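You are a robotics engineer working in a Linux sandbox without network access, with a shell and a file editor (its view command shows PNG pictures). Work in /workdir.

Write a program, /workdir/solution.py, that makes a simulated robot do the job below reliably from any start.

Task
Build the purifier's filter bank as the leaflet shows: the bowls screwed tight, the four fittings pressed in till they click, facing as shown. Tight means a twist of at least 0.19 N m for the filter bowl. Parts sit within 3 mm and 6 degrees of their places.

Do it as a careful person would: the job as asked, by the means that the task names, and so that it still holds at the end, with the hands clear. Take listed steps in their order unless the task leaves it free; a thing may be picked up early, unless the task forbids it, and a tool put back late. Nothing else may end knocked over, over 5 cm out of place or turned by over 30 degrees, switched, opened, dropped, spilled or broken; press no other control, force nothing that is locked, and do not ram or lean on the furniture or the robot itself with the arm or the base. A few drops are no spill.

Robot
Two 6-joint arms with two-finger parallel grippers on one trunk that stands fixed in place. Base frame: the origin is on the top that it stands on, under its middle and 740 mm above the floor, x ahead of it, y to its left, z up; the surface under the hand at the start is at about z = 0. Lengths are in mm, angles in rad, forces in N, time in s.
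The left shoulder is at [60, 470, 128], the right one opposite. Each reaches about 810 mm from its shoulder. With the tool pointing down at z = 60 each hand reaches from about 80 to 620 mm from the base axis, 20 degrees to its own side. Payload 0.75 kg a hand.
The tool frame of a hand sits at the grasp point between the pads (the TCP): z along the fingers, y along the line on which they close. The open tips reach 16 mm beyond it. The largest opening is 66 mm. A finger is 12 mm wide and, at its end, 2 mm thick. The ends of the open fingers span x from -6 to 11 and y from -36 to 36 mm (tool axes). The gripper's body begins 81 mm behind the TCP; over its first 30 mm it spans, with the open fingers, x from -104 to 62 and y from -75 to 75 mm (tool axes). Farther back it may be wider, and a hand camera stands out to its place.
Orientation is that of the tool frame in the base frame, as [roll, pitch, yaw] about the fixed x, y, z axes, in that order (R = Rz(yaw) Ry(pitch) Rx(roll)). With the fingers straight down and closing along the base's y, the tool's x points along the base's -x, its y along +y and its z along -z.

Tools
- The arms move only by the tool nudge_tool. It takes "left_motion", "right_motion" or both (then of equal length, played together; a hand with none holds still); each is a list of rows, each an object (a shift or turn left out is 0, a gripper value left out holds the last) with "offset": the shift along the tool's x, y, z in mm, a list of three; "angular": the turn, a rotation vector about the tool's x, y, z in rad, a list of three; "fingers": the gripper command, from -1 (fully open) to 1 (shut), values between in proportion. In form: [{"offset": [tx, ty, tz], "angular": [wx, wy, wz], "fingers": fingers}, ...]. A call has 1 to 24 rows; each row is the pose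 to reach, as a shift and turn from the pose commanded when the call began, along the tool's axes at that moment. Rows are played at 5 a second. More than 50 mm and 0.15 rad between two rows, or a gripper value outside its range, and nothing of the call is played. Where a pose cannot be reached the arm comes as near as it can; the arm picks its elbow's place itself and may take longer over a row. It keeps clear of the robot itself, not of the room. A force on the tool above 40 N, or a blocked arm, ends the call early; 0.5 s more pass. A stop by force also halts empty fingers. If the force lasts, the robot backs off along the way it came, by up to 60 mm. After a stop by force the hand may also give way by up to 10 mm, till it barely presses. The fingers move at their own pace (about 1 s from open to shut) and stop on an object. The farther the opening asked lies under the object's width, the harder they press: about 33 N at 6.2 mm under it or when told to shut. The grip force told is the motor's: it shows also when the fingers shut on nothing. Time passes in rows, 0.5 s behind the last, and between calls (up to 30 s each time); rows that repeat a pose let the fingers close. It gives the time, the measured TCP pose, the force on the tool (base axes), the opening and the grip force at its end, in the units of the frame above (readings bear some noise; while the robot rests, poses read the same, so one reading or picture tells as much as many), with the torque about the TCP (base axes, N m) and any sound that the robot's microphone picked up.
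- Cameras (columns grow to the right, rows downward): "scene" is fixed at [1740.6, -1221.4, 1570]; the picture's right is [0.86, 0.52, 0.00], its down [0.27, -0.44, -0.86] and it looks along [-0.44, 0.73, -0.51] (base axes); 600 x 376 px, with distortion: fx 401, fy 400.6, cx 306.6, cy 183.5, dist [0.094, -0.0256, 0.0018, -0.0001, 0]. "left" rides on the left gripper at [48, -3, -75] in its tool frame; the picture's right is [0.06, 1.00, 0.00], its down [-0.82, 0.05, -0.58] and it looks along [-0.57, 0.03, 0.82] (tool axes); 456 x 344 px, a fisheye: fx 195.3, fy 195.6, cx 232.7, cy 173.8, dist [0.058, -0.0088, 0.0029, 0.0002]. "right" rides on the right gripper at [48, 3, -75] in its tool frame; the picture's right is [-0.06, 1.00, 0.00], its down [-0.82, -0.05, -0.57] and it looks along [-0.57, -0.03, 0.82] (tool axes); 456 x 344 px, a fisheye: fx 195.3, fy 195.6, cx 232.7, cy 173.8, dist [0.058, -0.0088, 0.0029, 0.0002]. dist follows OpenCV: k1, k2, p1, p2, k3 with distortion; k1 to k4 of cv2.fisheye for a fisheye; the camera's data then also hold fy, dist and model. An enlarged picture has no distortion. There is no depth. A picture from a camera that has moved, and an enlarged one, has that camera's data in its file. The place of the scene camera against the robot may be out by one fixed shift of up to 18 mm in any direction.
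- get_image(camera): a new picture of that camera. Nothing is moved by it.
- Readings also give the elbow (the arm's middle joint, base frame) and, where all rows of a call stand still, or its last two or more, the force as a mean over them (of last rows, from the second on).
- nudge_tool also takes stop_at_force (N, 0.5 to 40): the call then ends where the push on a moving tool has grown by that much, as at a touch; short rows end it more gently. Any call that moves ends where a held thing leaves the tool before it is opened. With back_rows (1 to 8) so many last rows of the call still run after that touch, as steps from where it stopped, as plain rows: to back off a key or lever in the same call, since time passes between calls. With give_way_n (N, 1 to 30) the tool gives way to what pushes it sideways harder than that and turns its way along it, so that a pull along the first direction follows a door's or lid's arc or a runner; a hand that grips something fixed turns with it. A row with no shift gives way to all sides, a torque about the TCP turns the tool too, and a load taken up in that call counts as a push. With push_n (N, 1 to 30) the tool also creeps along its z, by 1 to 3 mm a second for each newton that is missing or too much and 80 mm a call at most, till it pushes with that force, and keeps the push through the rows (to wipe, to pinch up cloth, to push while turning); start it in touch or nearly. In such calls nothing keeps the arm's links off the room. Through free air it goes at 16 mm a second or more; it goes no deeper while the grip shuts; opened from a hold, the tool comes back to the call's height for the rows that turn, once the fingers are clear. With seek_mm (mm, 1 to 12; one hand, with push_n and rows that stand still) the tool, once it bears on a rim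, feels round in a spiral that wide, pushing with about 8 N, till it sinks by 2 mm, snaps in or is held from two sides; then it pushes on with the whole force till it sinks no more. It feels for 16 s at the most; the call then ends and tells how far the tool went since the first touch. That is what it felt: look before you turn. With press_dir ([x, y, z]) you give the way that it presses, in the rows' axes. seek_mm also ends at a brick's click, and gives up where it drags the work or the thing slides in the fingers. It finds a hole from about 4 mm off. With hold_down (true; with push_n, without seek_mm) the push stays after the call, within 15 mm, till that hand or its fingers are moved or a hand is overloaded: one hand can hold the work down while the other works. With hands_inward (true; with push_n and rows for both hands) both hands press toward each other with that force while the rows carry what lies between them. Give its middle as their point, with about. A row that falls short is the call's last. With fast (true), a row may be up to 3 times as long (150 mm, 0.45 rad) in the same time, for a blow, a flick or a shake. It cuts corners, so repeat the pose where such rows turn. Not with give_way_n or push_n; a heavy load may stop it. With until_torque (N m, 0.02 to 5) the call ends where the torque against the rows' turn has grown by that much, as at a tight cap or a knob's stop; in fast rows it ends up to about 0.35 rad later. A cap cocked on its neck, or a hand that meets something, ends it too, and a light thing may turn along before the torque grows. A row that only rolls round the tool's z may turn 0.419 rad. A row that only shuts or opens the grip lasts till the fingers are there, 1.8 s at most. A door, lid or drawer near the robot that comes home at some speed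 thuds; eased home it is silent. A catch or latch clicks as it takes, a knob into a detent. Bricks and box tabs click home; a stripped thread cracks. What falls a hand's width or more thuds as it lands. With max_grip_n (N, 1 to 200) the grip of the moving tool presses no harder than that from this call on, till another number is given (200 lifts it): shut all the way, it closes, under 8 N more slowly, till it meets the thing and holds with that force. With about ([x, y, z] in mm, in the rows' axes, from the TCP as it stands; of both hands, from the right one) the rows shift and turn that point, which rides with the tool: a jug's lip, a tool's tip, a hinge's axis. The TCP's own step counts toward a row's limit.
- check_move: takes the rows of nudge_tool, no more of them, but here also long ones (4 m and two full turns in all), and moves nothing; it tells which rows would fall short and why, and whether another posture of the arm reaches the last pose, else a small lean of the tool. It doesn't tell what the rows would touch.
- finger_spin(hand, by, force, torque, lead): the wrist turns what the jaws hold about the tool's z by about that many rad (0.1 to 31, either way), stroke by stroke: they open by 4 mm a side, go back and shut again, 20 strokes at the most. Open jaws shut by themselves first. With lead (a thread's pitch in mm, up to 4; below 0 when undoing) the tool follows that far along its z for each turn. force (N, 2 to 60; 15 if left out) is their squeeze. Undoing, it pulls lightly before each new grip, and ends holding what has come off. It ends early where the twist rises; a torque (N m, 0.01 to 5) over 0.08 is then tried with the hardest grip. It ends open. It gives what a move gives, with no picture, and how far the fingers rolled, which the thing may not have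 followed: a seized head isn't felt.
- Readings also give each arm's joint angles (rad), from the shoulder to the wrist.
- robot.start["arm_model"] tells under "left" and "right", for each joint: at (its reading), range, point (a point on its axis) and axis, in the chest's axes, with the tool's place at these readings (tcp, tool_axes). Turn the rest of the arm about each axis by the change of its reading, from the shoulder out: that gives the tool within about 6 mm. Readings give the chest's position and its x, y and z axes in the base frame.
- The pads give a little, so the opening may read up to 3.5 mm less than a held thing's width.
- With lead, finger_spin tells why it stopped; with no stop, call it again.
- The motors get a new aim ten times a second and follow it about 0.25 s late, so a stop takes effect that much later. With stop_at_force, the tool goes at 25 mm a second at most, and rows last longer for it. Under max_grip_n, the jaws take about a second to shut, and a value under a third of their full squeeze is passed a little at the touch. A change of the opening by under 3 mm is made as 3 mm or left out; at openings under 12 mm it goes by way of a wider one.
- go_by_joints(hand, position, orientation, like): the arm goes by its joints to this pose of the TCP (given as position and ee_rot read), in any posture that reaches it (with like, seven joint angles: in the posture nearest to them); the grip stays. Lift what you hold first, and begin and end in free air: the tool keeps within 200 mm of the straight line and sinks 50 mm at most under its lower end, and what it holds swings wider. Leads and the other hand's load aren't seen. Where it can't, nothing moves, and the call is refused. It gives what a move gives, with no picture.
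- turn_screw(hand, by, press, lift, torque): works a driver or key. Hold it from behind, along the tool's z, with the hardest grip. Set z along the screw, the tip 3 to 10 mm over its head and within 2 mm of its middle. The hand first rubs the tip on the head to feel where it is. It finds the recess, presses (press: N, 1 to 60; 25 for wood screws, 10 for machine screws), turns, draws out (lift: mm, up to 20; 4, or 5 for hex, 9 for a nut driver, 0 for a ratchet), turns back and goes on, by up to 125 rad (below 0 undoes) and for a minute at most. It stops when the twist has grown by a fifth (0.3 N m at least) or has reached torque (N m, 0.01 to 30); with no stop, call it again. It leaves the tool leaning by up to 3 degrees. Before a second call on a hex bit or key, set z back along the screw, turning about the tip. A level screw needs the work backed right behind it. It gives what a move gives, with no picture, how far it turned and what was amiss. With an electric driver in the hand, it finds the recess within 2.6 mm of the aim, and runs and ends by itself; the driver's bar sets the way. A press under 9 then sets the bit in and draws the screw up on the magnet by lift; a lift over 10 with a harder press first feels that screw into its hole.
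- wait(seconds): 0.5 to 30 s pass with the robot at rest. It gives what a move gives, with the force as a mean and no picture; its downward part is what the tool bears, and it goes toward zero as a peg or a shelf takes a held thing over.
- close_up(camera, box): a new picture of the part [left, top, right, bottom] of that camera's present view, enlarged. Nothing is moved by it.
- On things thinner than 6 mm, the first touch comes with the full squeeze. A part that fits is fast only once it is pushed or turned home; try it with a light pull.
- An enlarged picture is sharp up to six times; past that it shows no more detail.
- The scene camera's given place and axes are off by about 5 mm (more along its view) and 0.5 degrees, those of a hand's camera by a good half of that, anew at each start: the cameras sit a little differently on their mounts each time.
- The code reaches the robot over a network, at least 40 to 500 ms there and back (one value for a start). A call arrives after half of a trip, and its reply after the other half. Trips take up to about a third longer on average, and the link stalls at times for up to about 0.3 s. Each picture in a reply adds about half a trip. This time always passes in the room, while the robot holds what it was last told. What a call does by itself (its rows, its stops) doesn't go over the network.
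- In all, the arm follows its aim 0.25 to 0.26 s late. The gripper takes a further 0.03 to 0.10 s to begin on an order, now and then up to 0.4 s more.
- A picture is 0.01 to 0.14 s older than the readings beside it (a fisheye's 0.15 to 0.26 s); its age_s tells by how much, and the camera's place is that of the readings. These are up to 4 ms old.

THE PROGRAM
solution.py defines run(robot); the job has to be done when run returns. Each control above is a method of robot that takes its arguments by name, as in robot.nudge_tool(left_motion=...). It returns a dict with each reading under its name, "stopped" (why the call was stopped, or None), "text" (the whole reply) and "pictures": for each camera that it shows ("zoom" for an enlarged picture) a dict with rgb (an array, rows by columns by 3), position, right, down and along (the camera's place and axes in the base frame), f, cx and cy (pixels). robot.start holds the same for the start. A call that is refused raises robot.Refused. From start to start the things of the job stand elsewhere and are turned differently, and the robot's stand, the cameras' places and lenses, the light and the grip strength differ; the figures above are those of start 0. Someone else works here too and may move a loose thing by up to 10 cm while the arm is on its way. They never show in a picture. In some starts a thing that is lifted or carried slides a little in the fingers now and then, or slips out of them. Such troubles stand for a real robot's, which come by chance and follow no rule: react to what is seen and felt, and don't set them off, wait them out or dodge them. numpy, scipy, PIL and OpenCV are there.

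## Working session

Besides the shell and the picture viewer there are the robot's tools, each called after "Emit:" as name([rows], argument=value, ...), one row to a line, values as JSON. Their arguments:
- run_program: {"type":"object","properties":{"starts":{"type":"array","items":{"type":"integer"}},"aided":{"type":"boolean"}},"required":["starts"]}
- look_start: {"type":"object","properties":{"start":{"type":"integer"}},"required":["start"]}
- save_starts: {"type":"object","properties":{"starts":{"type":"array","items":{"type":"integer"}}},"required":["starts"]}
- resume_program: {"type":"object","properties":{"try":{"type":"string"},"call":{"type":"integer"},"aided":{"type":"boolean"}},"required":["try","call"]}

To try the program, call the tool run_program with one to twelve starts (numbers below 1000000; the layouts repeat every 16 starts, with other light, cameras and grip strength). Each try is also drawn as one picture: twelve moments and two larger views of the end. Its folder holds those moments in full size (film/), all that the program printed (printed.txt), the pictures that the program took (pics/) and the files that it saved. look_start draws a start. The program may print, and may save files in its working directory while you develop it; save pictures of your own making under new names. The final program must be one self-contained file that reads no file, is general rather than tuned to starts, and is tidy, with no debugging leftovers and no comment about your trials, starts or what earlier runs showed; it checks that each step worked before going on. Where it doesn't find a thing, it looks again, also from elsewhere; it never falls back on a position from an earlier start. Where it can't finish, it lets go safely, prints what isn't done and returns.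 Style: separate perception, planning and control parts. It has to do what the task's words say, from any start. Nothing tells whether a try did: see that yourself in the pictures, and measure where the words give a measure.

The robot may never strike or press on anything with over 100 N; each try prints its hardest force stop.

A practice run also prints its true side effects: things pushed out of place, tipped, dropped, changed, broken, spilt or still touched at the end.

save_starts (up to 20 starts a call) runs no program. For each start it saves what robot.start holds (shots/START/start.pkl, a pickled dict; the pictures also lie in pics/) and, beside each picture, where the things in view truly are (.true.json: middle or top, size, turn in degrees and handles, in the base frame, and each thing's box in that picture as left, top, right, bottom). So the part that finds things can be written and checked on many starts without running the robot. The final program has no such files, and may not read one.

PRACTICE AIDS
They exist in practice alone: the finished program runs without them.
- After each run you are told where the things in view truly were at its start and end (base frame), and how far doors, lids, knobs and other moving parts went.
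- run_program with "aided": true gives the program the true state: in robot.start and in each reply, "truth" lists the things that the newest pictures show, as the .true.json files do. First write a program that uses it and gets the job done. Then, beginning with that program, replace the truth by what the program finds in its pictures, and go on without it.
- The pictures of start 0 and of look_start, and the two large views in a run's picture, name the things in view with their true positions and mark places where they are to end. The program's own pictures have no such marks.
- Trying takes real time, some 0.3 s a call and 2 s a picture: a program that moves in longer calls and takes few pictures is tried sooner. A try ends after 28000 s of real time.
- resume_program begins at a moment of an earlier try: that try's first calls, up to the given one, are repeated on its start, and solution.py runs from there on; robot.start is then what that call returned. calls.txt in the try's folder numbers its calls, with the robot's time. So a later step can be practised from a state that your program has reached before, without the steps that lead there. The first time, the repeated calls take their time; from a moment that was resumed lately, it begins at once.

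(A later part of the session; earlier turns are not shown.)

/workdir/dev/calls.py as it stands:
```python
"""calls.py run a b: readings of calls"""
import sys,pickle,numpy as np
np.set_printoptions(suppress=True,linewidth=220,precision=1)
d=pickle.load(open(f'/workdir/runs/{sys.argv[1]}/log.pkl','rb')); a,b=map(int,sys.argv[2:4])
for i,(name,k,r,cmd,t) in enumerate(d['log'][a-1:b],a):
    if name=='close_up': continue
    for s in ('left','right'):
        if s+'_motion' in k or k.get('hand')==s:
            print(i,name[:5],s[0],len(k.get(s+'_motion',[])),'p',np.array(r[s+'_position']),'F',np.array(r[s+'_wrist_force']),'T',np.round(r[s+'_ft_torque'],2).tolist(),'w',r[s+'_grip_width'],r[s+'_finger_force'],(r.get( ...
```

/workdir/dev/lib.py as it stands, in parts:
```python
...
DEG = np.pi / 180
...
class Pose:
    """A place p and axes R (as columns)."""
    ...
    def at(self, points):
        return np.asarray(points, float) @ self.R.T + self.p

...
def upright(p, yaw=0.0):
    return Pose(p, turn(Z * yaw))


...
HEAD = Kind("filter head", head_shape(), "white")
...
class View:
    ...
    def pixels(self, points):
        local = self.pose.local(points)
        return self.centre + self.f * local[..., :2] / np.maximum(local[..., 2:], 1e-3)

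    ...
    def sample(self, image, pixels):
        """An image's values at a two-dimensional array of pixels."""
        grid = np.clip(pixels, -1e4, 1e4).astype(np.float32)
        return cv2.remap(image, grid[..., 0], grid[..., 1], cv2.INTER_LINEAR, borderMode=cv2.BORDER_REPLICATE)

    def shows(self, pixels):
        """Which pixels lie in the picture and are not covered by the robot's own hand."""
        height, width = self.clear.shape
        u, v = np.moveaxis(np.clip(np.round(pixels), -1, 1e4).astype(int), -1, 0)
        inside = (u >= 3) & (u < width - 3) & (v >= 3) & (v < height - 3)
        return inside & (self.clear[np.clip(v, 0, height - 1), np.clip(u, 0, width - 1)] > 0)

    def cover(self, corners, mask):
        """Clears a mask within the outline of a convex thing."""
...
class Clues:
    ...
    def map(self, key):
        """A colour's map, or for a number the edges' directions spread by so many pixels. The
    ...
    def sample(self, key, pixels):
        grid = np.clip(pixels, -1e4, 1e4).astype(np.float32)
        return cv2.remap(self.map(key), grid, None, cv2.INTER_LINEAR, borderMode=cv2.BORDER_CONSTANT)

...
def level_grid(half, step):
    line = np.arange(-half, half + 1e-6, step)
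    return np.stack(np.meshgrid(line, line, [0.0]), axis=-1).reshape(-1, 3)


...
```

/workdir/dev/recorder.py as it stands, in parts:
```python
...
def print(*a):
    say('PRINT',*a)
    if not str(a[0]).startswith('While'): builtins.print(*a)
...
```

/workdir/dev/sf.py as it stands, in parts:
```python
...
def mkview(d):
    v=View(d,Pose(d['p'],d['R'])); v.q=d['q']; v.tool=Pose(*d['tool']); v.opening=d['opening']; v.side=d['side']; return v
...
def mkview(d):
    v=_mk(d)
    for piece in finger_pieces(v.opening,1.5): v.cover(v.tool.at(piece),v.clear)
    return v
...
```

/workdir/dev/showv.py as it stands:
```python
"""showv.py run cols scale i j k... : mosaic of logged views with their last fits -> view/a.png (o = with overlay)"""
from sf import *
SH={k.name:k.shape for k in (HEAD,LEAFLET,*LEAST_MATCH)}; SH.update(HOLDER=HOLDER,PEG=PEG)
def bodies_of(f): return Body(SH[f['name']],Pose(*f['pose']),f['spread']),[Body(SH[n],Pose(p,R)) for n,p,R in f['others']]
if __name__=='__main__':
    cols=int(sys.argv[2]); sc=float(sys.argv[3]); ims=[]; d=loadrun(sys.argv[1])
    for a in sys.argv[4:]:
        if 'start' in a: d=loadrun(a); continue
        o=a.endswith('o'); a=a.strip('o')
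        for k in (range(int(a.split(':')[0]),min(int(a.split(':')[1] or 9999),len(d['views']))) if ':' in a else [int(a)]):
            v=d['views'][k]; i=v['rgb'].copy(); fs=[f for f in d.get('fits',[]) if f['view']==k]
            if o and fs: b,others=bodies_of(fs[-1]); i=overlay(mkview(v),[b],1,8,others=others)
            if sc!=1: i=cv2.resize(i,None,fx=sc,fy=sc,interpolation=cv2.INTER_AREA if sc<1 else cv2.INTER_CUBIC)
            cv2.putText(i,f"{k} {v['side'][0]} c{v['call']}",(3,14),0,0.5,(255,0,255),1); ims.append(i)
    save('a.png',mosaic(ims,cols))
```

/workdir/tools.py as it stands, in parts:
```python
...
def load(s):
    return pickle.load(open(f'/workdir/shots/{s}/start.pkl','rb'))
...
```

View /workdir/view/a.png

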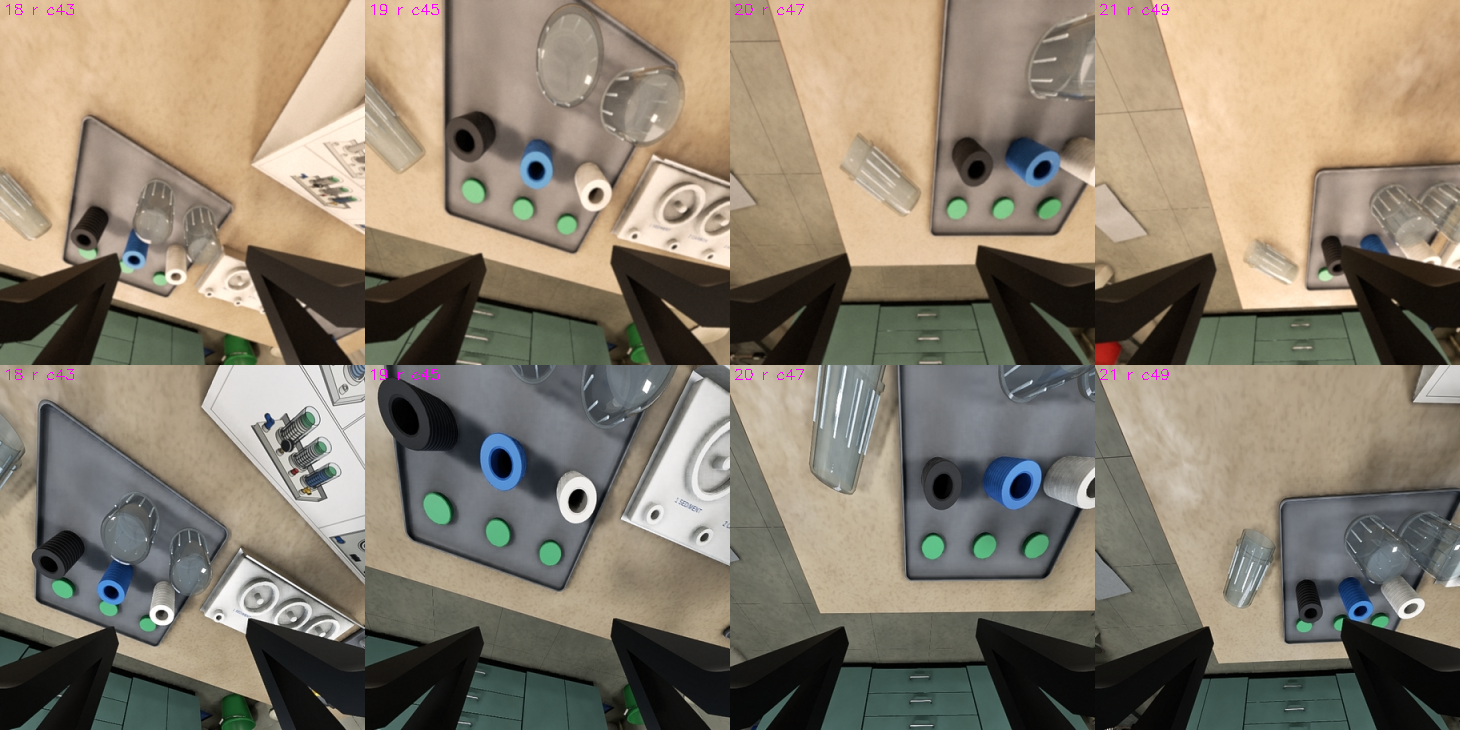

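```bash
cd /workdir; cat dev/seals.py; python3 dev/seals.py 024 16 18 19 21 23 25 31 | cut -c1-200
```

```text
import sys,re,glob
run=sys.argv[1]
num=lambda s:[float(x) for x in re.findall(r'-?\d+\.?\d*',s)]
for d in sorted(glob.glob(f'/workdir/runs/{run}_start*'),key=lambda d:int(d.split('start')[-1])):
    if len(sys.argv)>2 and d.split('start')[-1] not in sys.argv[2:]: continue
    on=False; line=''; step=''
    for l in open(d+'/out.txt'):
        c=l.split()[0][1:]; t=l.split('] ',1)[-1]
        if 'STEP' in t: step=t
        if 'seal' not in step: continue
        if t.startswith('PUSH'): line=f"{d.split('start')[-1]} y{step.split()[-2][:-2]} c{c} {t.split()[2][0]} {t.split('hd/lean')[1].strip()}"; on=True
        elif on and 'gripped' in t: n=num(t); line+=f' g{n[0]} ({n[1]:.0f},{n[2]:.0f},{n[3]:.0f})'
        elif on and t.startswith('  push'): n=num(t); line+=f' {n[0]:.0f}:{n[3]:.0f}/{n[9]:.0f}'
        elif on and t.startswith('seated'): n=num(t); print(line[:200],'=>',n[5],f's{n[2]}'); on=False
16 y-82 c263 r [41, 10] g26.8 (-0,0,-1) 0:115/14 7:103/15 9:89/15 10:73/15 10:58/15 10:45/16 11:29/15 10:27/27 12:27/26 18:28/30 => 28.1 s0.91
16 y-82 c290 r [40, 10] 0:29/12 4:28/15 10:26/23 11:26/25 17:26/29 => 25.1 s0.98
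16 y0 c337 r [61, 16] g26.5 (-1,-0,-1) 0:116/13 6:108/16 10:95/17 11:81/16 11:66/15 11:51/16 11:35/17 11:27/20 12:27/20 18:27/32 => 27.6 s0.92
16 y0 c363 r [60, 16] 0:28/12 2:28/14 8:26/18 10:26/18 16:26/24 => 24.6 s0.94
16 y82 c408 l [-49, 16] g27.2 (-0,-1,-0) 0:116/16 6:102/12 7:88/12 7:74/14 8:61/15 9:50/17 11:44/24 16:41/32 21:29/1 23:29/3 29:29/1 => 28.1 s0.39
16 y82 c436 l [-49, 16] g29.9 (1,-0,0) 0:38/16 6:32/19 10:31/21 13:30/19 19:29/29 => 24.7 s0.94
18 y-82 c226 r [50, 10] g26.8 (1,-0,3) 0:119/18 7:111/17 11:100/22 13:85/17 13:69/18 13:56/19 14:42/18 14:28/22 14:27/26 20:27/38 => 25.1 s0.98
18 y0 c284 l [-60, 16] g26.9 (-1,-1,1) 0:116/14 6:110/18 10:106/23 15:104/32 22:102/38 28:102/2 34:102/2 => 103.2 s0.39
19 y-82 c280 r [50, 10] g26.9 (-0,0,0) 0:117/20 8:101/12 8:86/12 8:74/16 10:60/15 10:45/16 10:30/15 10:26/23 11:26/26 17:26/33 => 26.3 s0.95
19 y-82 c306 r [50, 10] 0:26/9 2:26/10 8:25/20 9:24/20 15:24/27 => 25.1 s0.98
19 y0 c354 r [50, 10] g30.7 (1,0,0) 0:113/15 6:108/14 11:92/14 11:77/14 11:62/14 11:48/13 11:33/14 12:27/20 12:27/15 18:26/23 => 26.1 s0.92
19 y82 c407 l [-50, 16] g27.2 (0,-0,-0) 0:116/15 7:109/18 11:96/17 12:81/15 12:66/17 12:52/16 12:37/16 12:26/25 13:26/21 19:26/34 => 27.0 s0.85
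19 y82 c430 l [-50, 16] 0:26/6 2:26/9 8:26/17 => 26.4 s0.86
19 y82 c444 l [-50, 16] 0:26/6 2:26/12 8:26/15 => 26.3 s0.87
21 y-82 c248 r [40, 10] g30.7 (1,1,1) 0:114/16 6:110/23 13:110/36 21:108/0 29:90/-0 27:83/34 32:78/36 34:66/32 34:54/31 34:40/30 34:27/36 34:27/1 => 21.1 s0.22
21 y-82 c375 r [41, 10] g26.5 (-0,0,-0) 0:114/8 6:99/9 6:93/22 12:90/26 18:80/23 22:67/24 23:52/24 22:36/24 22:33/36 27:32/0 33:32/0 => 34.5 s0.86
21 y-82 c403 r [40, 10] g30.1 (-1,-0,-0) 0:34/20 6:34/24 12:34/32 18:32/40 22:32/37 28:32/40 34:32/5 => 31.6 s0.3
23 y-82 c268 r [50, 10] g27.6 (-0,-2,0) 0:114/16 6:105/15 10:96/17 13:80/17 13:64/17 12:50/17 12:36/18 13:26/24 14:26/29 20:26/36 => 26.4 s0.93
23 y-82 c294 r [50, 10] 0:26/8 2:26/11 8:25/14 => 25.5 s0.94
23 y0 c339 l [-60, 16] g30.6 (-0,0,0) 0:108/12 3:100/13 6:88/12 7:75/11 8:60/10 8:44/12 8:29/12 8:27/19 9:27/20 15:27/29 => 27.0 s0.91
23 y0 c363 l [-60, 16] 0:28/5 2:25/10 3:25/14 9:25/16 => 24.9 s0.9
25 y-82 c267 r [50, 10] g26.6 (-1,-2,0) 0:111/9 5:100/11 7:86/11 7:71/12 7:56/11 7:42/10 8:27/16 8:27/20 14:27/21 => 27.3 s0.93
25 y-82 c301 r [50, 10] 0:27/6 2:25/10 3:25/14 9:25/17 => 24.9 s0.95
25 y0 c349 l [-60, 16] g26.9 (-1,1,1) 0:119/16 6:104/10 7:88/10 6:74/10 6:60/11 7:46/11 7:31/12 7:27/20 8:27/19 14:27/25 => 25.6 s0.94
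25 y82 c407 l [-50, 10] g27.2 (-0,0,-0) 0:116/16 7:107/19 11:99/21 15:96/34 22:92/1 28:91/2 34:82/0 34:61/32 31:42/-0 28:27/34 28:27/28 34:27/38 => 21.9 s0.23
25 y82 c437 l [-50, 10] g30.8 (-0,-0,0) 0:73/17 8:71/29 16:62/23 20:42/20 17:26/31 16:26/29 22:26/34 => 27.9 s0.91
25 y82 c458 l [-50, 10] 0:27/12 3:27/14 9:25/16 10:25/22 16:25/27 => 24.7 s0.89
31 y-82 c245 r [50, 10] g27.8 (1,-1,0) 0:114/8 6:99/8 6:85/10 6:71/9 7:56/10 7:43/10 8:29/10 8:26/18 9:26/17 15:26/17 => 26.3 s0.97
31 y0 c299 l [-60, 16] g26.9 (-0,0,-0) 0:115/16 6:110/22 11:108/31 17:107/33 23:105/2 30:100/0 34:66/27 28:46/34 26:45/-0 32:45/1 34:45/2 => 43.4 s0.22
```

```bash
cd /workdir; cat > dev/sealtilt.py <<'E'
import pickle,sys,numpy as np
np.set_printoptions(suppress=True,linewidth=220,precision=1)
d=pickle.load(open(f'/workdir/runs/{sys.argv[1]}/log.pkl','rb')); a,b=map(int,sys.argv[2:4])
for i,(name,k,r,cmd,t) in enumerate(d['log'][a-1:b],a):
    s='left' if 'left_motion' in k else 'right' if 'right_motion' in k else None
    if not s: continue
    p=np.array(r[s+'_position'])
    T=[(t['name'][:6],t['centre'],t['tilt']) for t in r.get('truth') or [] if t['name'] in('rubber seal','core tube') and np.hypot(*(np.array(t['centre'])-p)[:2])<45]
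    print(i,p,np.array(r[s+'_wrist_force']),r[s+'_grip_width'],T)
E
python3 dev/sealtilt.py 024_start18 284 312; python3 dev/sealtilt.py 024_start18 230 250
```

```text
285 [390.5  22.8 160.7] [-0.1 -1.5  1.7] 39.7 [('core t', [389.0, 24.0, 73.0], 0), ('rubber', [390.0, 23.0, 122.0], 2)]
287 [391.4  23.3 154.9] [ 2.2 -2.9  1.9] 39.7 [('core t', [389.0, 24.0, 73.0], 0), ('rubber', [390.0, 23.0, 122.0], 2)]
289 [390.9  24.  148.4] [ 2.9 -4.1  2. ] 39.7 [('core t', [389.0, 24.0, 73.0], 0), ('rubber', [390.0, 23.0, 122.0], 2)]
290 [390.6  24.2 144.9] [ 0.9 -2.   1.7] 39.7 [('core t', [389.0, 24.0, 73.0], 0), ('rubber', [390.0, 23.0, 122.0], 2)]
291 [392.1  24.3 139. ] [ 0.3 -1.3  2. ] 39.7 [('core t', [389.0, 24.0, 73.0], 0), ('rubber', [390.0, 23.0, 122.0], 2)]
292 [390.   24.6 137.4] [-4.   6.1 -2. ] 39.7 [('core t', [389.0, 24.0, 73.0], 0), ('rubber', [390.0, 23.0, 122.0], 2)]
293 [390.5  23.6 138.1] [ 4.  -3.8  0.5] 39.7 [('core t', [389.0, 24.0, 73.0], 0), ('rubber', [390.0, 23.0, 122.0], 2)]
294 [390.7  23.4 139.5] [ 3.3 -5.6 -0.3] 39.7 [('core t', [389.0, 24.0, 73.0], 0), ('rubber', [390.0, 23.0, 122.0], 2)]
295 [389.9  24.4 140.4] [-0.7  0.8  0.1] 26.9 [('core t', [389.0, 24.0, 74.0], 0), ('rubber', [389.0, 24.0, 123.0], 2)]
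296 [393.2  21.3 138.4] [ 2.4 -3.8 14.1] 26.3 [('core t', [391.0, 22.0, 73.0], 3), ('rubber', [392.0, 20.0, 121.0], 3)]
297 [391.2  24.1 131.5] [ 0.4 -1.8 17.6] 29.7 [('core t', [389.0, 24.0, 73.0], 0), ('rubber', [390.0, 23.0, 114.0], 3)]
298 [391.1  23.7 127.4] [ 1.6  0.  23. ] 30.0 [('core t', [389.0, 24.0, 73.0], 0), ('rubber', [390.0, 23.0, 111.0], 5)]
299 [391.7  23.5 125.9] [ 0.4 -1.4 31.7] 30.1 [('core t', [390.0, 23.0, 73.0], 1), ('rubber', [390.0, 23.0, 110.0], 10)]
300 [391.2  24.3 123.9] [ 1.7 -2.2 37.8] 30.0 [('core t', [390.0, 24.0, 73.0], 0), ('rubber', [390.0, 24.0, 108.0], 14)]
301 [390.7  24.7 124.2] [ 1.5 -1.2  2.2] 30.0 [('core t', [389.0, 24.0, 73.0], 0), ('rubber', [390.0, 24.0, 108.0], 14)]
302 [390.7  24.8 124. ] [ 0.8 -2.1  1.7] 30.0 [('core t', [389.0, 24.0, 73.0], 0), ('rubber', [390.0, 24.0, 108.0], 14)]
303 [390.7  24.8 124. ] [-0.3  1.1 -0.2] 30.0 [('core t', [389.0, 24.0, 73.0], 0), ('rubber', [390.0, 24.0, 108.0], 14)]
304 [390.8  24.9 124. ] [-0.3  0.7  0.6] 35.0 [('core t', [389.0, 24.0, 73.0], 0), ('rubber', [390.0, 24.0, 108.0], 13)]
305 [382.4  36.9 172.8] [ 1.5 -0.6 -2.5] 35.0 [('core t', [389.0, 24.0, 73.0], 0), ('rubber', [390.0, 24.0, 108.0], 13)]
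308 [376.7  42.2 216.8] [-5.2  7.3 -4.4] 66.0 [('core t', [389.0, 24.0, 73.0], 0), ('rubber', [390.0, 24.0, 108.0], 13)]
312 [365.2  30.7 219.9] [-4.2  6.7 -3.8] 66.0 [('core t', [389.0, 24.0, 73.0], 0), ('rubber', [390.0, 24.0, 108.0], 13)]
230 [393.3 -51.8 144.6] [4.6 6.6 1.4] 39.6 [('core t', [390.0, -58.0, 73.0], 0), ('rubber', [390.0, -58.0, 122.0], 1)]
232 [392.  -52.9 144.5] [5.8 6.9 1.1] 39.6 [('core t', [390.0, -58.0, 73.0], 0), ('rubber', [390.0, -58.0, 122.0], 1)]
233 [392.8 -54.  141.9] [4.6 6.6 0.6] 39.6 [('core t', [390.0, -58.0, 73.0], 0), ('rubber', [390.0, -58.0, 122.0], 1)]
234 [392.7 -53.6 141.8] [0. 1. 0.] 39.6 [('core t', [390.0, -58.0, 73.0], 0), ('rubber', [390.0, -58.0, 122.0], 1)]
235 [392.1 -54.2 143.2] [-4.4 -5.6 -2.2] 39.6 [('core t', [390.0, -58.0, 73.0], 0), ('rubber', [390.0, -58.0, 122.0], 1)]
236 [392.7 -52.9 137.5] [-0.2  1.7  1.9] 39.6 [('core t', [390.0, -58.0, 73.0], 0), ('rubber', [390.0, -58.0, 122.0], 1)]
237 [392.1 -53.  134.6] [3.  4.9 1.4] 39.6 [('core t', [390.0, -58.0, 73.0], 0), ('rubber', [390.0, -58.0, 122.0], 1)]
238 [391.4 -53.9 135.2] [-1.9 -2.8 -1.6] 39.6 [('core t', [390.0, -58.0, 73.0], 0), ('rubber', [390.0, -58.0, 122.0], 1)]
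239 [393.2 -52.2 138.6] [ 0.1 -1.7 -0.2] 39.6 [('core t', [390.0, -58.0, 73.0], 0), ('rubber', [390.0, -58.0, 122.0], 1)]
240 [393.1 -52.5 139.1] [-2.  -4.5  0.8] 26.8 [('core t', [390.0, -58.0, 73.0], 1), ('rubber', [390.0, -59.0, 122.0], 1)]
241 [394.2 -50.4 137.8] [ 3.   3.1 17.6] 26.6 [('core t', [390.0, -57.0, 73.0], 1), ('rubber', [392.0, -56.0, 121.0], 2)]
242 [391.6 -52.7 129.6] [ 2.   3.3 17.4] 30.2 [('core t', [389.0, -58.0, 73.0], 1), ('rubber', [389.0, -59.0, 113.0], 3)]
243 [392.  -52.7 118.9] [ 2.9  4.  21.8] 30.2 [('core t', [389.0, -58.0, 73.0], 0), ('rubber', [389.0, -59.0, 102.0], 3)]
244 [390.6 -54.  103.5] [ 2.3  2.3 16.8] 30.1 [('core t', [389.0, -59.0, 73.0], 2), ('rubber', [388.0, -60.0, 88.0], 3)]
245 [391.4 -52.8  87.9] [ 2.4  3.3 17.8] 30.1 [('core t', [389.0, -58.0, 73.0], 0), ('rubber', [389.0, -59.0, 72.0], 3)]
246 [391.1 -53.2  74.7] [ 1.7  3.  18.7] 30.1 [('core t', [389.0, -58.0, 73.0], 0), ('rubber', [389.0, -59.0, 59.0], 3)]
247 [391.2 -53.1  60.2] [ 2.8  3.3 18.3] 30.1 [('core t', [389.0, -58.0, 73.0], 0), ('rubber', [389.0, -59.0, 44.0], 3)]
248 [391.1 -52.9  46.2] [ 2.5  2.6 21.8] 30.1 [('core t', [389.0, -58.0, 73.0], 0), ('rubber', [389.0, -59.0, 30.0], 3)]
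249 [391.1 -52.5  45.6] [-0.1  0.2 26. ] 30.1 [('core t', [389.0, -58.0, 73.0], 0), ('rubber', [389.0, -59.0, 30.0], 1)]
250 [391.1 -52.6  45.5] [ 1.   1.9 37.7] 30.1 [('core t', [389.0, -58.0, 73.0], 0), ('rubber', [389.0, -59.0, 30.0], 1)]
```

```bash
cd /workdir; cp -r src src_ctx9
cat src/20_shapes.py | sed -n 1,155p; cat dev/setup.py
```

```text
# ======================================================================================
# Models of the things
# ======================================================================================


def across(axis):
    """Two unit vectors at right angles to an axis and to each other."""
    first = unit(np.cross(axis, X if abs(axis[0]) < 0.8 else Y))
    return first, np.cross(axis, first)


def circle(middle, axis, radius, count):
    angles = np.linspace(0, 2 * np.pi, count, endpoint=False)
    return middle + radius * np.c_[np.cos(angles), np.sin(angles)] @ across(axis)


@dataclass
class Shape:
    """A thing in its own frame: the edges to look for, the cylinders that hide what lies behind
    them, and the further convex pieces that take up room."""

    rims: list = field(default_factory=list)     # (middle, axis, radius)
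    walls: list = field(default_factory=list)    # (one end, other end, radius)
    lines: list = field(default_factory=list)    # (one end, other end)
    solids: list = field(default_factory=list)   # (one end, other end, radius)
    blocks: list = field(default_factory=list)   # the corners of a convex piece
    spots: list = field(default_factory=list)    # points that show its colour, if no solids do
    grain: list = field(default_factory=list)    # points among ribs that run along z
    spacing: float = 5.0

    def rim(self, z, radius, xy=(0, 0)):
        self.rims.append((np.array([*xy, z], float), Z, radius))
        return self

    def wall(self, low, high, radius, xy=(0, 0)):
        self.walls.append((np.array([*xy, low], float), np.array([*xy, high], float), radius))
        return self

    def solid(self, low, high, radius, xy=(0, 0)):
        self.solids.append((np.array([*xy, low], float), np.array([*xy, high], float), radius))
        return self

    def drum(self, a, b, radius):
        """A solid cylinder with its outline, along any axis."""
        a, b = np.array(a, float), np.array(b, float)
        axis = unit(b - a)
        self.rims += [(a, axis, radius), (b, axis, radius)]
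        self.walls.append((a, b, radius))
        self.solids.append((a + 0.3 * axis, b - 0.3 * axis, radius - 0.1))
        return self

    def block(self, x, y, z):
        self.blocks.append(np.array(list(product(x, y, z)), float))
        return self

    def pillar(self, low, high, radius, xy=(0, 0)):
        self.blocks.append(np.vstack([circle((*xy, z), Z, radius / np.cos(np.pi / 12), 12) for z in (low, high)]))
        return self

    def line(self, a, b):
        self.lines.append((np.array(a, float), np.array(b, float)))
        return self

    def hulls(self, grown):
        """For each convex piece, points that span it."""
        return [np.vstack([circle(end, unit(b - a), radius + grown, 16) for end in
                           (a - grown * unit(b - a), b + grown * unit(b - a))])
                for a, b, radius in self.solids] + self.blocks

    @cached_property
    def paint(self):
        """Points that show the thing's colour from any side."""
        return np.vstack(self.spots or [circle(a + (b - a) * share, unit(b - a), 0.8 * radius, 6) for a, b, radius
                                        in self.solids if radius > 6.5 for share in (0.3, 0.65, 0.95)])

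    @cached_property
    def faces(self):
        """For each block, the planes that bound it. Further planes blunt its edges and corners."""
        ways = unit(np.array([way for way in product((-1.0, 0.0, 1.0), repeat=3) if any(way)]))
        return [np.unique(np.vstack([ConvexHull(block).equations, np.c_[ways, -(block @ ways.T).max(0)]]).round(4), axis=0)
                for block in self.blocks]

    @cached_property
    def skin(self):
        """Points all over the thing."""
        rings = [circle(a + (b - a) * share, unit(b - a), radius, 10) for a, b, radius in self.solids
                 for share in np.linspace(0, 1, int(np.linalg.norm(b - a) / 25) + 2)]
        return np.vstack(rings + self.blocks)

    def edges(self, eye, spacing):
        """Points on the edges as seen from an eye, with the edges' directions."""
        points, tangents = [], []

        def add_line(a, b):
            count = max(2, int(np.linalg.norm(b - a) / spacing))
            points.append(a + np.outer((np.arange(count) + 0.5) / count, b - a))
            tangents.append(np.tile(unit(b - a), (count, 1)))

        for middle, axis, radius in self.rims:
            u, v = across(axis)
            angles = np.linspace(0, 2 * np.pi, max(16, int(2 * np.pi * radius / spacing)), endpoint=False)
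            cos, sin = np.cos(angles)[:, None], np.sin(angles)[:, None]
            points.append(middle + radius * (cos * u + sin * v))
            tangents.append(cos * v - sin * u)
        for a, b, radius in self.walls:
            axis = unit(b - a)
            toward = (eye - a) - axis * ((eye - a) @ axis)
            ratio = radius / (np.linalg.norm(toward) + 1e-9)
            if ratio < 1:
                side = np.cross(axis, unit(toward)) * np.sqrt(1 - ratio ** 2)
                for sign in (-1, 1):
                    out = radius * (unit(toward) * ratio + sign * side)
                    add_line(a + out, b + out)
        for a, b in self.lines:
            add_line(a, b)
        return np.vstack(points), np.vstack(tangents)

    def contains(self, point, margin):
        return bool(self.hides(point[None], point + 1e-3, margin)[0])

    def hides(self, points, eye, margin):
        """Which points lie behind the thing's solids, each grown by a margin."""
        hidden = np.zeros(len(points), bool)
        for a, b, radius in self.solids:
            axis, length = unit(b - a), np.linalg.norm(b - a)
            start, step = points - a, eye - points
            height, climb = start @ axis, step @ axis + 1e-9
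            start, step = start - np.outer(height, axis), step - np.outer(climb, axis)
            ends = np.array([-margin - height, length + margin - height]) / climb
            first, last = np.maximum(ends.min(0), 0), np.minimum(ends.max(0), 1)
            nearest = np.clip(-(start * step).sum(1) / ((step * step).sum(1) + 1e-9), first, last)
            gap = np.linalg.norm(start + nearest[:, None] * step, axis=1)
            hidden |= (first < last) & (gap < radius + margin)
        return hidden


@dataclass(eq=False)
class Body:
    """A shape at a pose. The columns of spread are the twists by which it may be off."""

    shape: Shape
    pose: Pose
    spread: np.ndarray = field(default_factory=lambda: np.zeros((6, 0)))


def spread_about(frame, origin, *sigmas):
    """The spread of a body at an origin, with errors along and about another frame's axes."""
    shifts = [np.r_[axis, 0, 0, 0] for axis in frame.R.T]
    turns = [np.r_[np.cross(axis, origin - frame.p), axis] for axis in frame.R.T]
    return np.array(shifts + turns).T * sigmas


def uncertain(shape, pose, *sigmas, frame=None):
    """A body that may be off along and about the axes of a frame, by default upright at its origin."""
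    return Body(shape, pose, spread_about(frame or Pose(pose.p), pose.p, *sigmas))
"""offline job for a layout: job=make(k); built(job, n) puts the first n steps in place"""
import sys,pickle,types
sys.path[:0]=['/workdir','/workdir/dev']
import lib
from lib import *
from tools import load
np.set_printoptions(suppress=True,linewidth=200,precision=1)
LAY=[0,1,2,3,5,6,7,9,11,13,14,15]
def make(k):
    robot=types.SimpleNamespace(start=load(k)); job=Job(robot); w=job.world; d=pickle.load(open(f'/workdir/dev/world{k}.pkl','rb'))
    w.head=Pose(*d['head']); w.leaflet=Pose(*d['leaflet']); job.home=w.head
    for n,p,R in d['parts']: next(x for x in w.parts if x.kind.name==n and x.pose is None).pose=Pose(p,R)
    job.scout.tracker.note_trays(); return job
def built(job,n):
    for kind,seat in STEPS[:n]:
        if job.world.part_on(seat,kind): continue
        p=next(x for x in job.world.parts if x.kind is kind and not x.seat); p.pose,p.seat,p.done=upright((*seat,kind.home),kind.facing or 0.),seat,True
```

```bash
cd /workdir/dev; export OMP_NUM_THREADS=1 OPENBLAS_NUM_THREADS=1; cat > t41.py <<'E'
from sf import *
import glob
for r in sorted(glob.glob('/workdir/runs/024_start*'))+sorted(glob.glob('/workdir/runs/01[5-9]_start*')):
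    try: d=pickle.load(open(r+'/log.pkl','rb'))
    except Exception: continue
    out={}
    for f in d.get('fits',[]):
        if f['name']=='filter head' and f['share']>0.6 and f['count']>80:
            v=d['views'][f['view']]
            if len(out.get(v['side'],[]))>=6: continue
            v['rgb']=cv2.imdecode(v['png'],1); V=mkview(v)
            px=V.pixels(Pose(*f['pose']).at(HEAD.shape.spots)); px=px[V.shows(px)]
            if len(px): c=np.median(V.sample(cv2.blur(V.rgb,(5,5)),px[None])[0],axis=0); out.setdefault(v['side'],[]).append(c)
    print(r.split('/')[-1],*[f"{s[0]} {np.median(c,axis=0).round()} r/g,b/g {np.median(np.log(np.array(c)[:,[0,2]]/np.array(c)[:,1:2]),axis=0)} sd {np.std(np.log(np.array(c)[:,0]/np.array(c)[:,2])):.2f}" for s,c in sorted(out.items())])
E
python3 t41.py 2>&1 | head -30
```

```text
024_start16 l [194. 199. 200.] r/g,b/g [-0.03  0.  ] sd 0.00 r [233. 225. 219.] r/g,b/g [ 0.03 -0.03] sd 0.00
024_start17 l [237. 229. 220.] r/g,b/g [ 0.03 -0.04] sd 0.00 r [254. 250. 233.] r/g,b/g [ 0.02 -0.07] sd 0.02
024_start18 l [214. 215. 207.] r/g,b/g [-0.01 -0.04] sd 0.00 r [254. 253. 247.] r/g,b/g [ 0.01 -0.02] sd 0.02
024_start19 l [187. 186. 187.] r/g,b/g [0. 0.] sd 0.01 r [191. 191. 190.] r/g,b/g [ 0.   -0.01] sd 0.01
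024_start21 l [214. 211. 208.] r/g,b/g [ 0.01 -0.02] sd 0.01 r [238. 230. 226.] r/g,b/g [ 0.03 -0.02] sd 0.00
024_start22 l [228. 226. 223.] r/g,b/g [ 0.01 -0.01] sd 0.01 r [203. 204. 200.] r/g,b/g [-0.   -0.02] sd 0.04
024_start23 l [206. 202. 197.] r/g,b/g [ 0.02 -0.03] sd 0.01 r [202. 195. 187.] r/g,b/g [ 0.03 -0.04] sd 0.02
024_start25 l [215. 211. 209.] r/g,b/g [ 0.02 -0.01] sd 0.00 r [211. 215. 210.] r/g,b/g [-0.01 -0.02] sd 0.00
024_start27 l [184. 183. 174.] r/g,b/g [ 0.   -0.05] sd 0.02 r [221. 217. 206.] r/g,b/g [ 0.02 -0.05] sd 0.01
024_start29 l [234. 232. 226.] r/g,b/g [ 0.01 -0.02] sd 0.00 r [233. 234. 236.] r/g,b/g [-0.    0.01] sd 0.00
024_start30 l [146. 154. 157.] r/g,b/g [-0.05  0.02] sd 0.01 r [212. 212. 211.] r/g,b/g [ 0. -0.] sd 0.01
024_start31 l [208. 205. 202.] r/g,b/g [ 0.01 -0.02] sd 0.00 r [248. 241. 235.] r/g,b/g [ 0.03 -0.03] sd 0.03
015_start0 l [186. 188. 188.] r/g,b/g [-0.01 -0.  ] sd 0.02 r [226. 226. 221.] r/g,b/g [ 0.01 -0.03] sd 0.02
015_start1 l [192. 190. 188.] r/g,b/g [ 0.01 -0.01] sd 0.00 r [253. 252. 251.] r/g,b/g [ 0. -0.] sd 0.00
015_start11 l [194. 201. 204.] r/g,b/g [-0.03  0.02] sd 0.00 r [239. 237. 236.] r/g,b/g [ 0.01 -0.  ] sd 0.00
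015_start13 l [252. 249. 247.] r/g,b/g [ 0.01 -0.01] sd 0.01 r [215. 215. 216.] r/g,b/g [-0.  0.] sd 0.00
015_start14 l [212. 218. 219.] r/g,b/g [-0.03  0.01] sd 0.01 r [226. 218. 211.] r/g,b/g [ 0.03 -0.03] sd 0.01
015_start15 l [215. 224. 225.] r/g,b/g [-0.04  0.01] sd 0.00 r [243. 237. 233.] r/g,b/g [ 0.03 -0.01] sd 0.00
015_start2 l [172. 181. 183.] r/g,b/g [-0.05  0.01] sd 0.01 r [226. 229. 229.] r/g,b/g [-0.01 -0.  ] sd 0.00
015_start3 l [208. 204. 201.] r/g,b/g [ 0.02 -0.01] sd 0.01 r [205. 203. 200.] r/g,b/g [ 0.01 -0.02] sd 0.00
015_start5 l [242. 235. 230.] r/g,b/g [ 0.03 -0.02] sd 0.01 r [234. 231. 225.] r/g,b/g [ 0.02 -0.02] sd 0.00
015_start6 l [198. 196. 201.] r/g,b/g [0.01 0.03] sd 0.02 r [208. 199. 196.] r/g,b/g [ 0.05 -0.01] sd 0.02
015_start7 l [230. 229. 221.] r/g,b/g [ 0.01 -0.04] sd 0.01 r [238. 230. 224.] r/g,b/g [ 0.04 -0.02] sd 0.01
015_start9 l [218. 217. 212.] r/g,b/g [ 0.01 -0.02] sd 0.00 r [216. 215. 208.] r/g,b/g [ 0.   -0.03] sd 0.00
016_start5 l [217. 210. 202.] r/g,b/g [ 0.03 -0.03] sd 0.02 r [235. 231. 224.] r/g,b/g [ 0.02 -0.03] sd 0.01
017_start5 l [205. 197. 186.] r/g,b/g [ 0.03 -0.04] sd 0.02 r [195.  86.  71.] r/g,b/g [ 0.82 -0.19] sd 0.00
018_start5 l [231. 224. 218.] r/g,b/g [ 0.03 -0.03] sd 0.00 r [192. 153. 148.] r/g,b/g [ 0.17 -0.04] sd 0.46
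019_start5 l [226. 218. 212.] r/g,b/g [ 0.03 -0.03] sd 0.01 r [243. 240. 235.] r/g,b/g [ 0.02 -0.02] sd 0.02
```

```bash
cd /workdir/dev; export OMP_NUM_THREADS=1 OPENBLAS_NUM_THREADS=1; cat > t41.py <<'E'
from sf import *
import glob
def chroma(c): l=np.log(c+10); return np.array([l[...,0]-l[...,1],l[...,2]-l[...,1]]).T
for r in sorted(glob.glob('/workdir/runs/024_start*'))+sorted(glob.glob('/workdir/runs/015_start*')):
    d=pickle.load(open(r+'/log.pkl','rb'))
    T=[t for t in d['views'][8]['truth'] if t['name']=='filter head'][0]
    head=upright((T['centre'][0],T['centre'][1],0),(T['yaw']%180-90)*DEG)
    px=[]
    for v in d['views'][9:12]:
        v['rgb']=cv2.imdecode(v['png'],1); V=mkview(v); m=np.ones_like(V.clear)
        V.cover(head.at([(x,y,24) for x in(-52,52) for y in(-128,128)]),m)
        c=cv2.blur(V.rgb,(3,3))[m==0]; px.append(c)
    px=np.vstack(px); ok=(px.max(1)<215)&(px.min(1)>70)
    bo={0:[],1:[]}; 
    for v in d['views'][18:22]:
        v['rgb']=cv2.imdecode(v['png'],1); V=mkview(v)
        for t in v['truth']:
            if t['name']=='filter bowl':
                p=V.pixels(np.array(t['centre'])+level_grid(12,6)); p=p[V.shows(p)]
                if len(p): bo[int(t['tilt']>45)].append(V.sample(cv2.blur(V.rgb,(5,5)),p[None])[0])
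    line=[l for l in open(r+'/out.txt') if 'found filter bowl' in l][0]
    import re
    print(r.split('/')[-1],v['side'],'head',np.median(chroma(px[ok]),axis=0),round(ok.mean(),2),'stand',*[np.median(chroma(np.vstack(bo[k])),axis=0) if bo[k] else None for k in(0,1)],re.findall(r'\(\((0\.\d+)\)',line))
E
python3 t41.py 2>&1 | head -30
```

```text
024_start16 right head [ 0.06 -0.06] 0.5 stand [ 0.02 -0.03] [ 0.02 -0.05] ['0.41', '0.34', '0.28']
024_start17 right head [ 0.11 -0.14] 0.33 stand [ 0.07 -0.1 ] [ 0.07 -0.12] []
024_start18 right head [ 0.05 -0.05] 0.36 stand [-0.02  0.  ] None ['0.5', '0.51', '0.44']
024_start19 right head [ 0.01 -0.01] 0.86 stand [-0.06  0.03] None ['0.55', '0.54', '0.46']
024_start21 right head [ 0.05 -0.03] 0.41 stand [-0.    0.01] None ['0.47', '0.44', '0.42']
024_start22 right head [ 0.01 -0.03] 0.65 stand [-0.05  0.01] None ['0.51', '0.48', '0.47']
024_start23 right head [ 0.04 -0.06] 0.56 stand [-0.02 -0.04] [-0.   -0.05] ['0.44', '0.27', '0.27']
024_start25 right head [-0.01 -0.04] 0.78 stand [-0.06 -0.02] [-0.06 -0.04] ['0.47', '0.38', '0.35']
024_start27 right head [ 0.02 -0.06] 0.89 stand [-0.03 -0.04] [-0.02 -0.07] ['0.46', '0.47', '0.3']
024_start29 right head [-0.01  0.01] 0.66 stand [-0.07  0.06] [-0.05  0.02] ['0.48', '0.43', '0.34']
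024_start30 right head [-0.   -0.01] 0.81 stand [-0.08  0.04] [-0.06  0.01] ['0.51', '0.5', '0.37']
024_start31 right head [ 0.04 -0.05] 0.48 stand [-0.02  0.  ] [-0.01 -0.03] ['0.57', '0.49', '0.38']
015_start0 right head [ 0.   -0.04] 0.47 stand [-0.06 -0.  ] [-0.04 -0.02] ['0.42', '0.4', '0.32']
015_start1 right head [ 0.03 -0.04] 0.37 stand [-0.04  0.02] [-0.02 -0.03] ['0.48', '0.45', '0.3']
015_start11 right head [ 0.01 -0.01] 0.62 stand [-0.06  0.05] [-0.05  0.01] ['0.49', '0.48', '0.29']
015_start13 right head [ 0.01 -0.01] 0.93 stand [-0.03  0.01] [-0.02 -0.02] ['0.48', '0.4', '0.36']
015_start14 right head [ 0.04 -0.05] 0.79 stand [-0.02 -0.01] [ 0.01 -0.03] ['0.56', '0.5', '0.37']
015_start15 right head [ 0.03 -0.02] 0.58 stand [-0.02  0.02] [-0.01 -0.01] ['0.54', '0.46', '0.36']
015_start2 right head [-0.02 -0.  ] 0.57 stand [-0.1   0.06] None ['0.47', '0.48', '0.4']
015_start3 right head [ 0.01 -0.02] 0.61 stand [-0.05  0.04] None ['0.47', '0.43', '0.35']
015_start5 right head [ 0.03 -0.05] 0.47 stand [-0.01 -0.01] None ['0.55', '0.52', '0.46']
015_start6 right head [ 0.05 -0.02] 0.76 stand [-0.    0.05] None ['0.48', '0.46', '0.45']
015_start7 right head [ 0.06 -0.06] 0.46 stand [ 0.01 -0.01] [ 0.02 -0.03] ['0.58', '0.49', '0.33']
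015_start9 right head [ 0.01 -0.05] 0.82 stand [-0.04 -0.03] [-0.03 -0.05] ['0.47', '0.42', '0.4']
```

```bash
cd /workdir/dev; export OMP_NUM_THREADS=1 OPENBLAS_NUM_THREADS=1; grep "head" ../runs/024_start22/out.txt | tail -14 | cut -c1-110; python3 showv.py 024_start16 4 0.8 281o 282o 294o 295o 024_start22 341o 342o 344o 345o
```

```text
[1270 1670s] head 341 60 0.83 [-0.3 -0.   0.2  0.  -0.  -0.1]
[1274 1674s] head 342 27 0.85 [ 0.8 -2.5 -0.3 -0.   0.   0.1]
[1274 1674s] head 342 28 0.79 [ 0.9 -1.3 -0.6 -0.  -0.   0.1]
[1275 1674s] head 343 19 0.84 [ 0.6 -1.5 -0.3 -0.  -0.   0.2]
[1275 1674s] head 343 19 0.84 [ 0.6 -1.7 -0.3 -0.  -0.   0.3]
[1275 1674s] PRINT While sliding the head: the filter head is not where it was.
[1279 1682s] head 344 62 0.71 [ 0.  -0.2  0.  -0.  -0.   0.2]
[1282 1689s] head 345 60 0.8 [-0.4 -0.   0.1  0.  -0.  -0.2]
[1285 1692s] head 346 25 0.88 [ 1.4 -1.3 -0.6 -0.  -0.   0.2]
[1285 1692s] head 346 25 0.88 [ 1.4 -1.3 -0.6 -0.  -0.   0.2]
[1286 1692s] head 347 16 0.88 [ 1.3 -1.3 -0.2 -0.  -0.   0. ]
[1286 1692s] head 347 16 0.88 [ 1.4 -1.3 -0.2 -0.  -0.  -0. ]
[1286 1692s] PRINT While sliding the head: the filter head is not where it was.
[1290 1700s] head 348 63 0.7 [ 0.7  0.   0.  -0.  -0.   0.2]
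```

View /workdir/view/a.png

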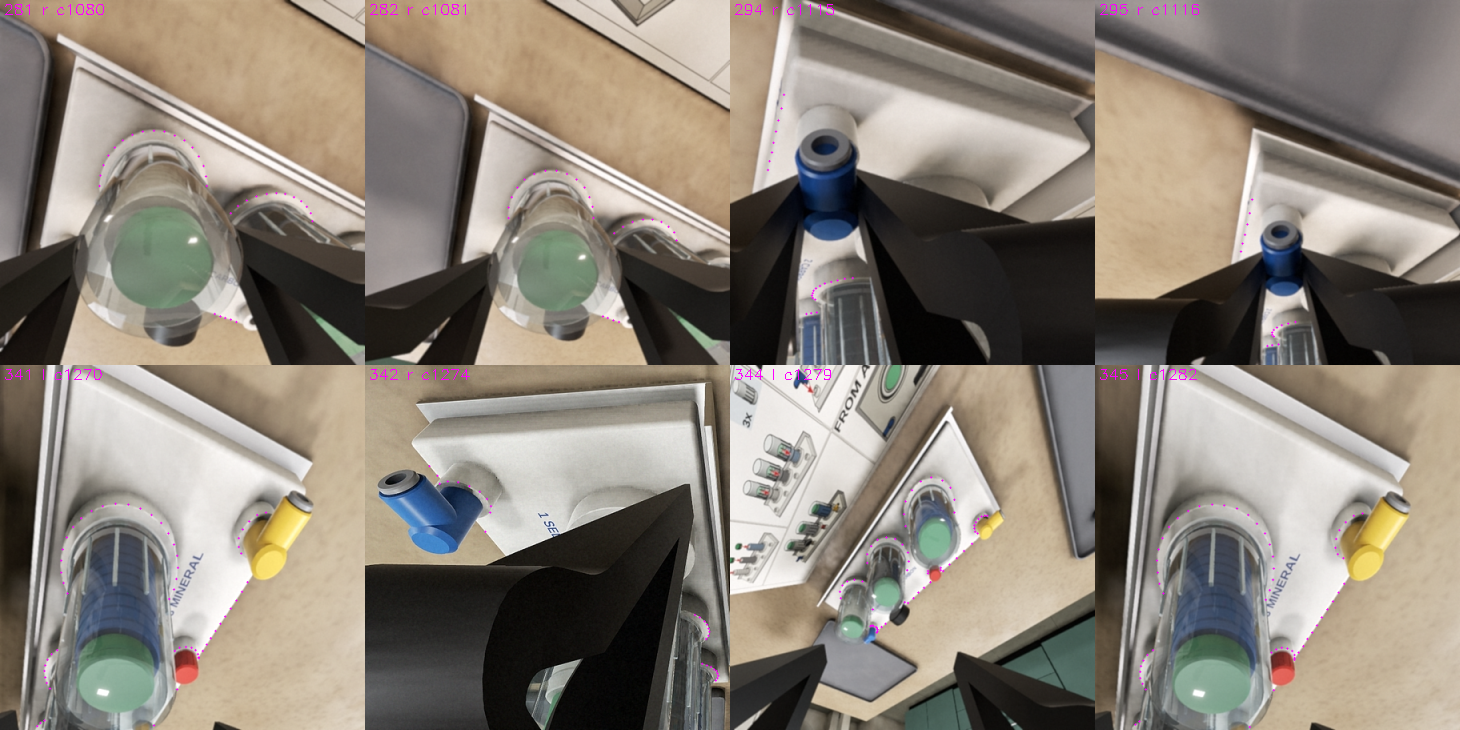

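```bash
cd /workdir/dev; export OMP_NUM_THREADS=1 OPENBLAS_NUM_THREADS=1; python3 showv.py 024_start30 4 0.8 253o 266o 269o 297o 303o 306o 024_start16 297o 302o; for k in 19 22 25 27 29; do echo $k $(grep "seated blue\|seated yellow\|seated press" ../runs/024_start$k/out.txt | tail -10 | sed 's/.*seated \(.\)[a-z ]* [0-9]* [0-9]* \([0-9.]*\).*yaw \([-0-9.]*\).*/\1\3(\2)/'); done
```

```text
19 b-80.4(0.91) b-80.6(0.88) b-90.1(0.9) y90.5(0.86) p16.0(0.77) p16.1(0.77) p-0.4(0.8) b-90.3(0.78) y90.5(0.79) p0.1(0.73)
22 b-69.5(0.9) b-69.2(0.85) b-90.2(0.9) y90.5(0.88) p14.6(0.8) p14.8(0.81) p-0.3(0.83) b-90.3(0.75) y90.5(0.78) p0.2(0.77)
25 b-74.5(0.86) b-74.5(0.81) b-89.4(0.91) y90.7(0.84) p12.8(0.69) p12.6(0.8) p-0.6(0.75) b-90.4(0.75) y90.6(0.81) p-0.3(0.74)
27 b-77.2(0.88) b-77.2(0.81) b-90.4(0.86) y90.5(0.81) p14.7(0.77) p14.7(0.81) p-0.8(0.79) b-91.0(0.74) y90.4(0.77) p-0.3(0.73)
29 b-78.6(0.83) b-90.5(0.82) y90.7(0.83) p15.7(0.82) p17.2(0.49) p-3.4(0.29) p1.3(0.76) b-90.0(0.73) y91.3(0.75) p1.2(0.75)
```

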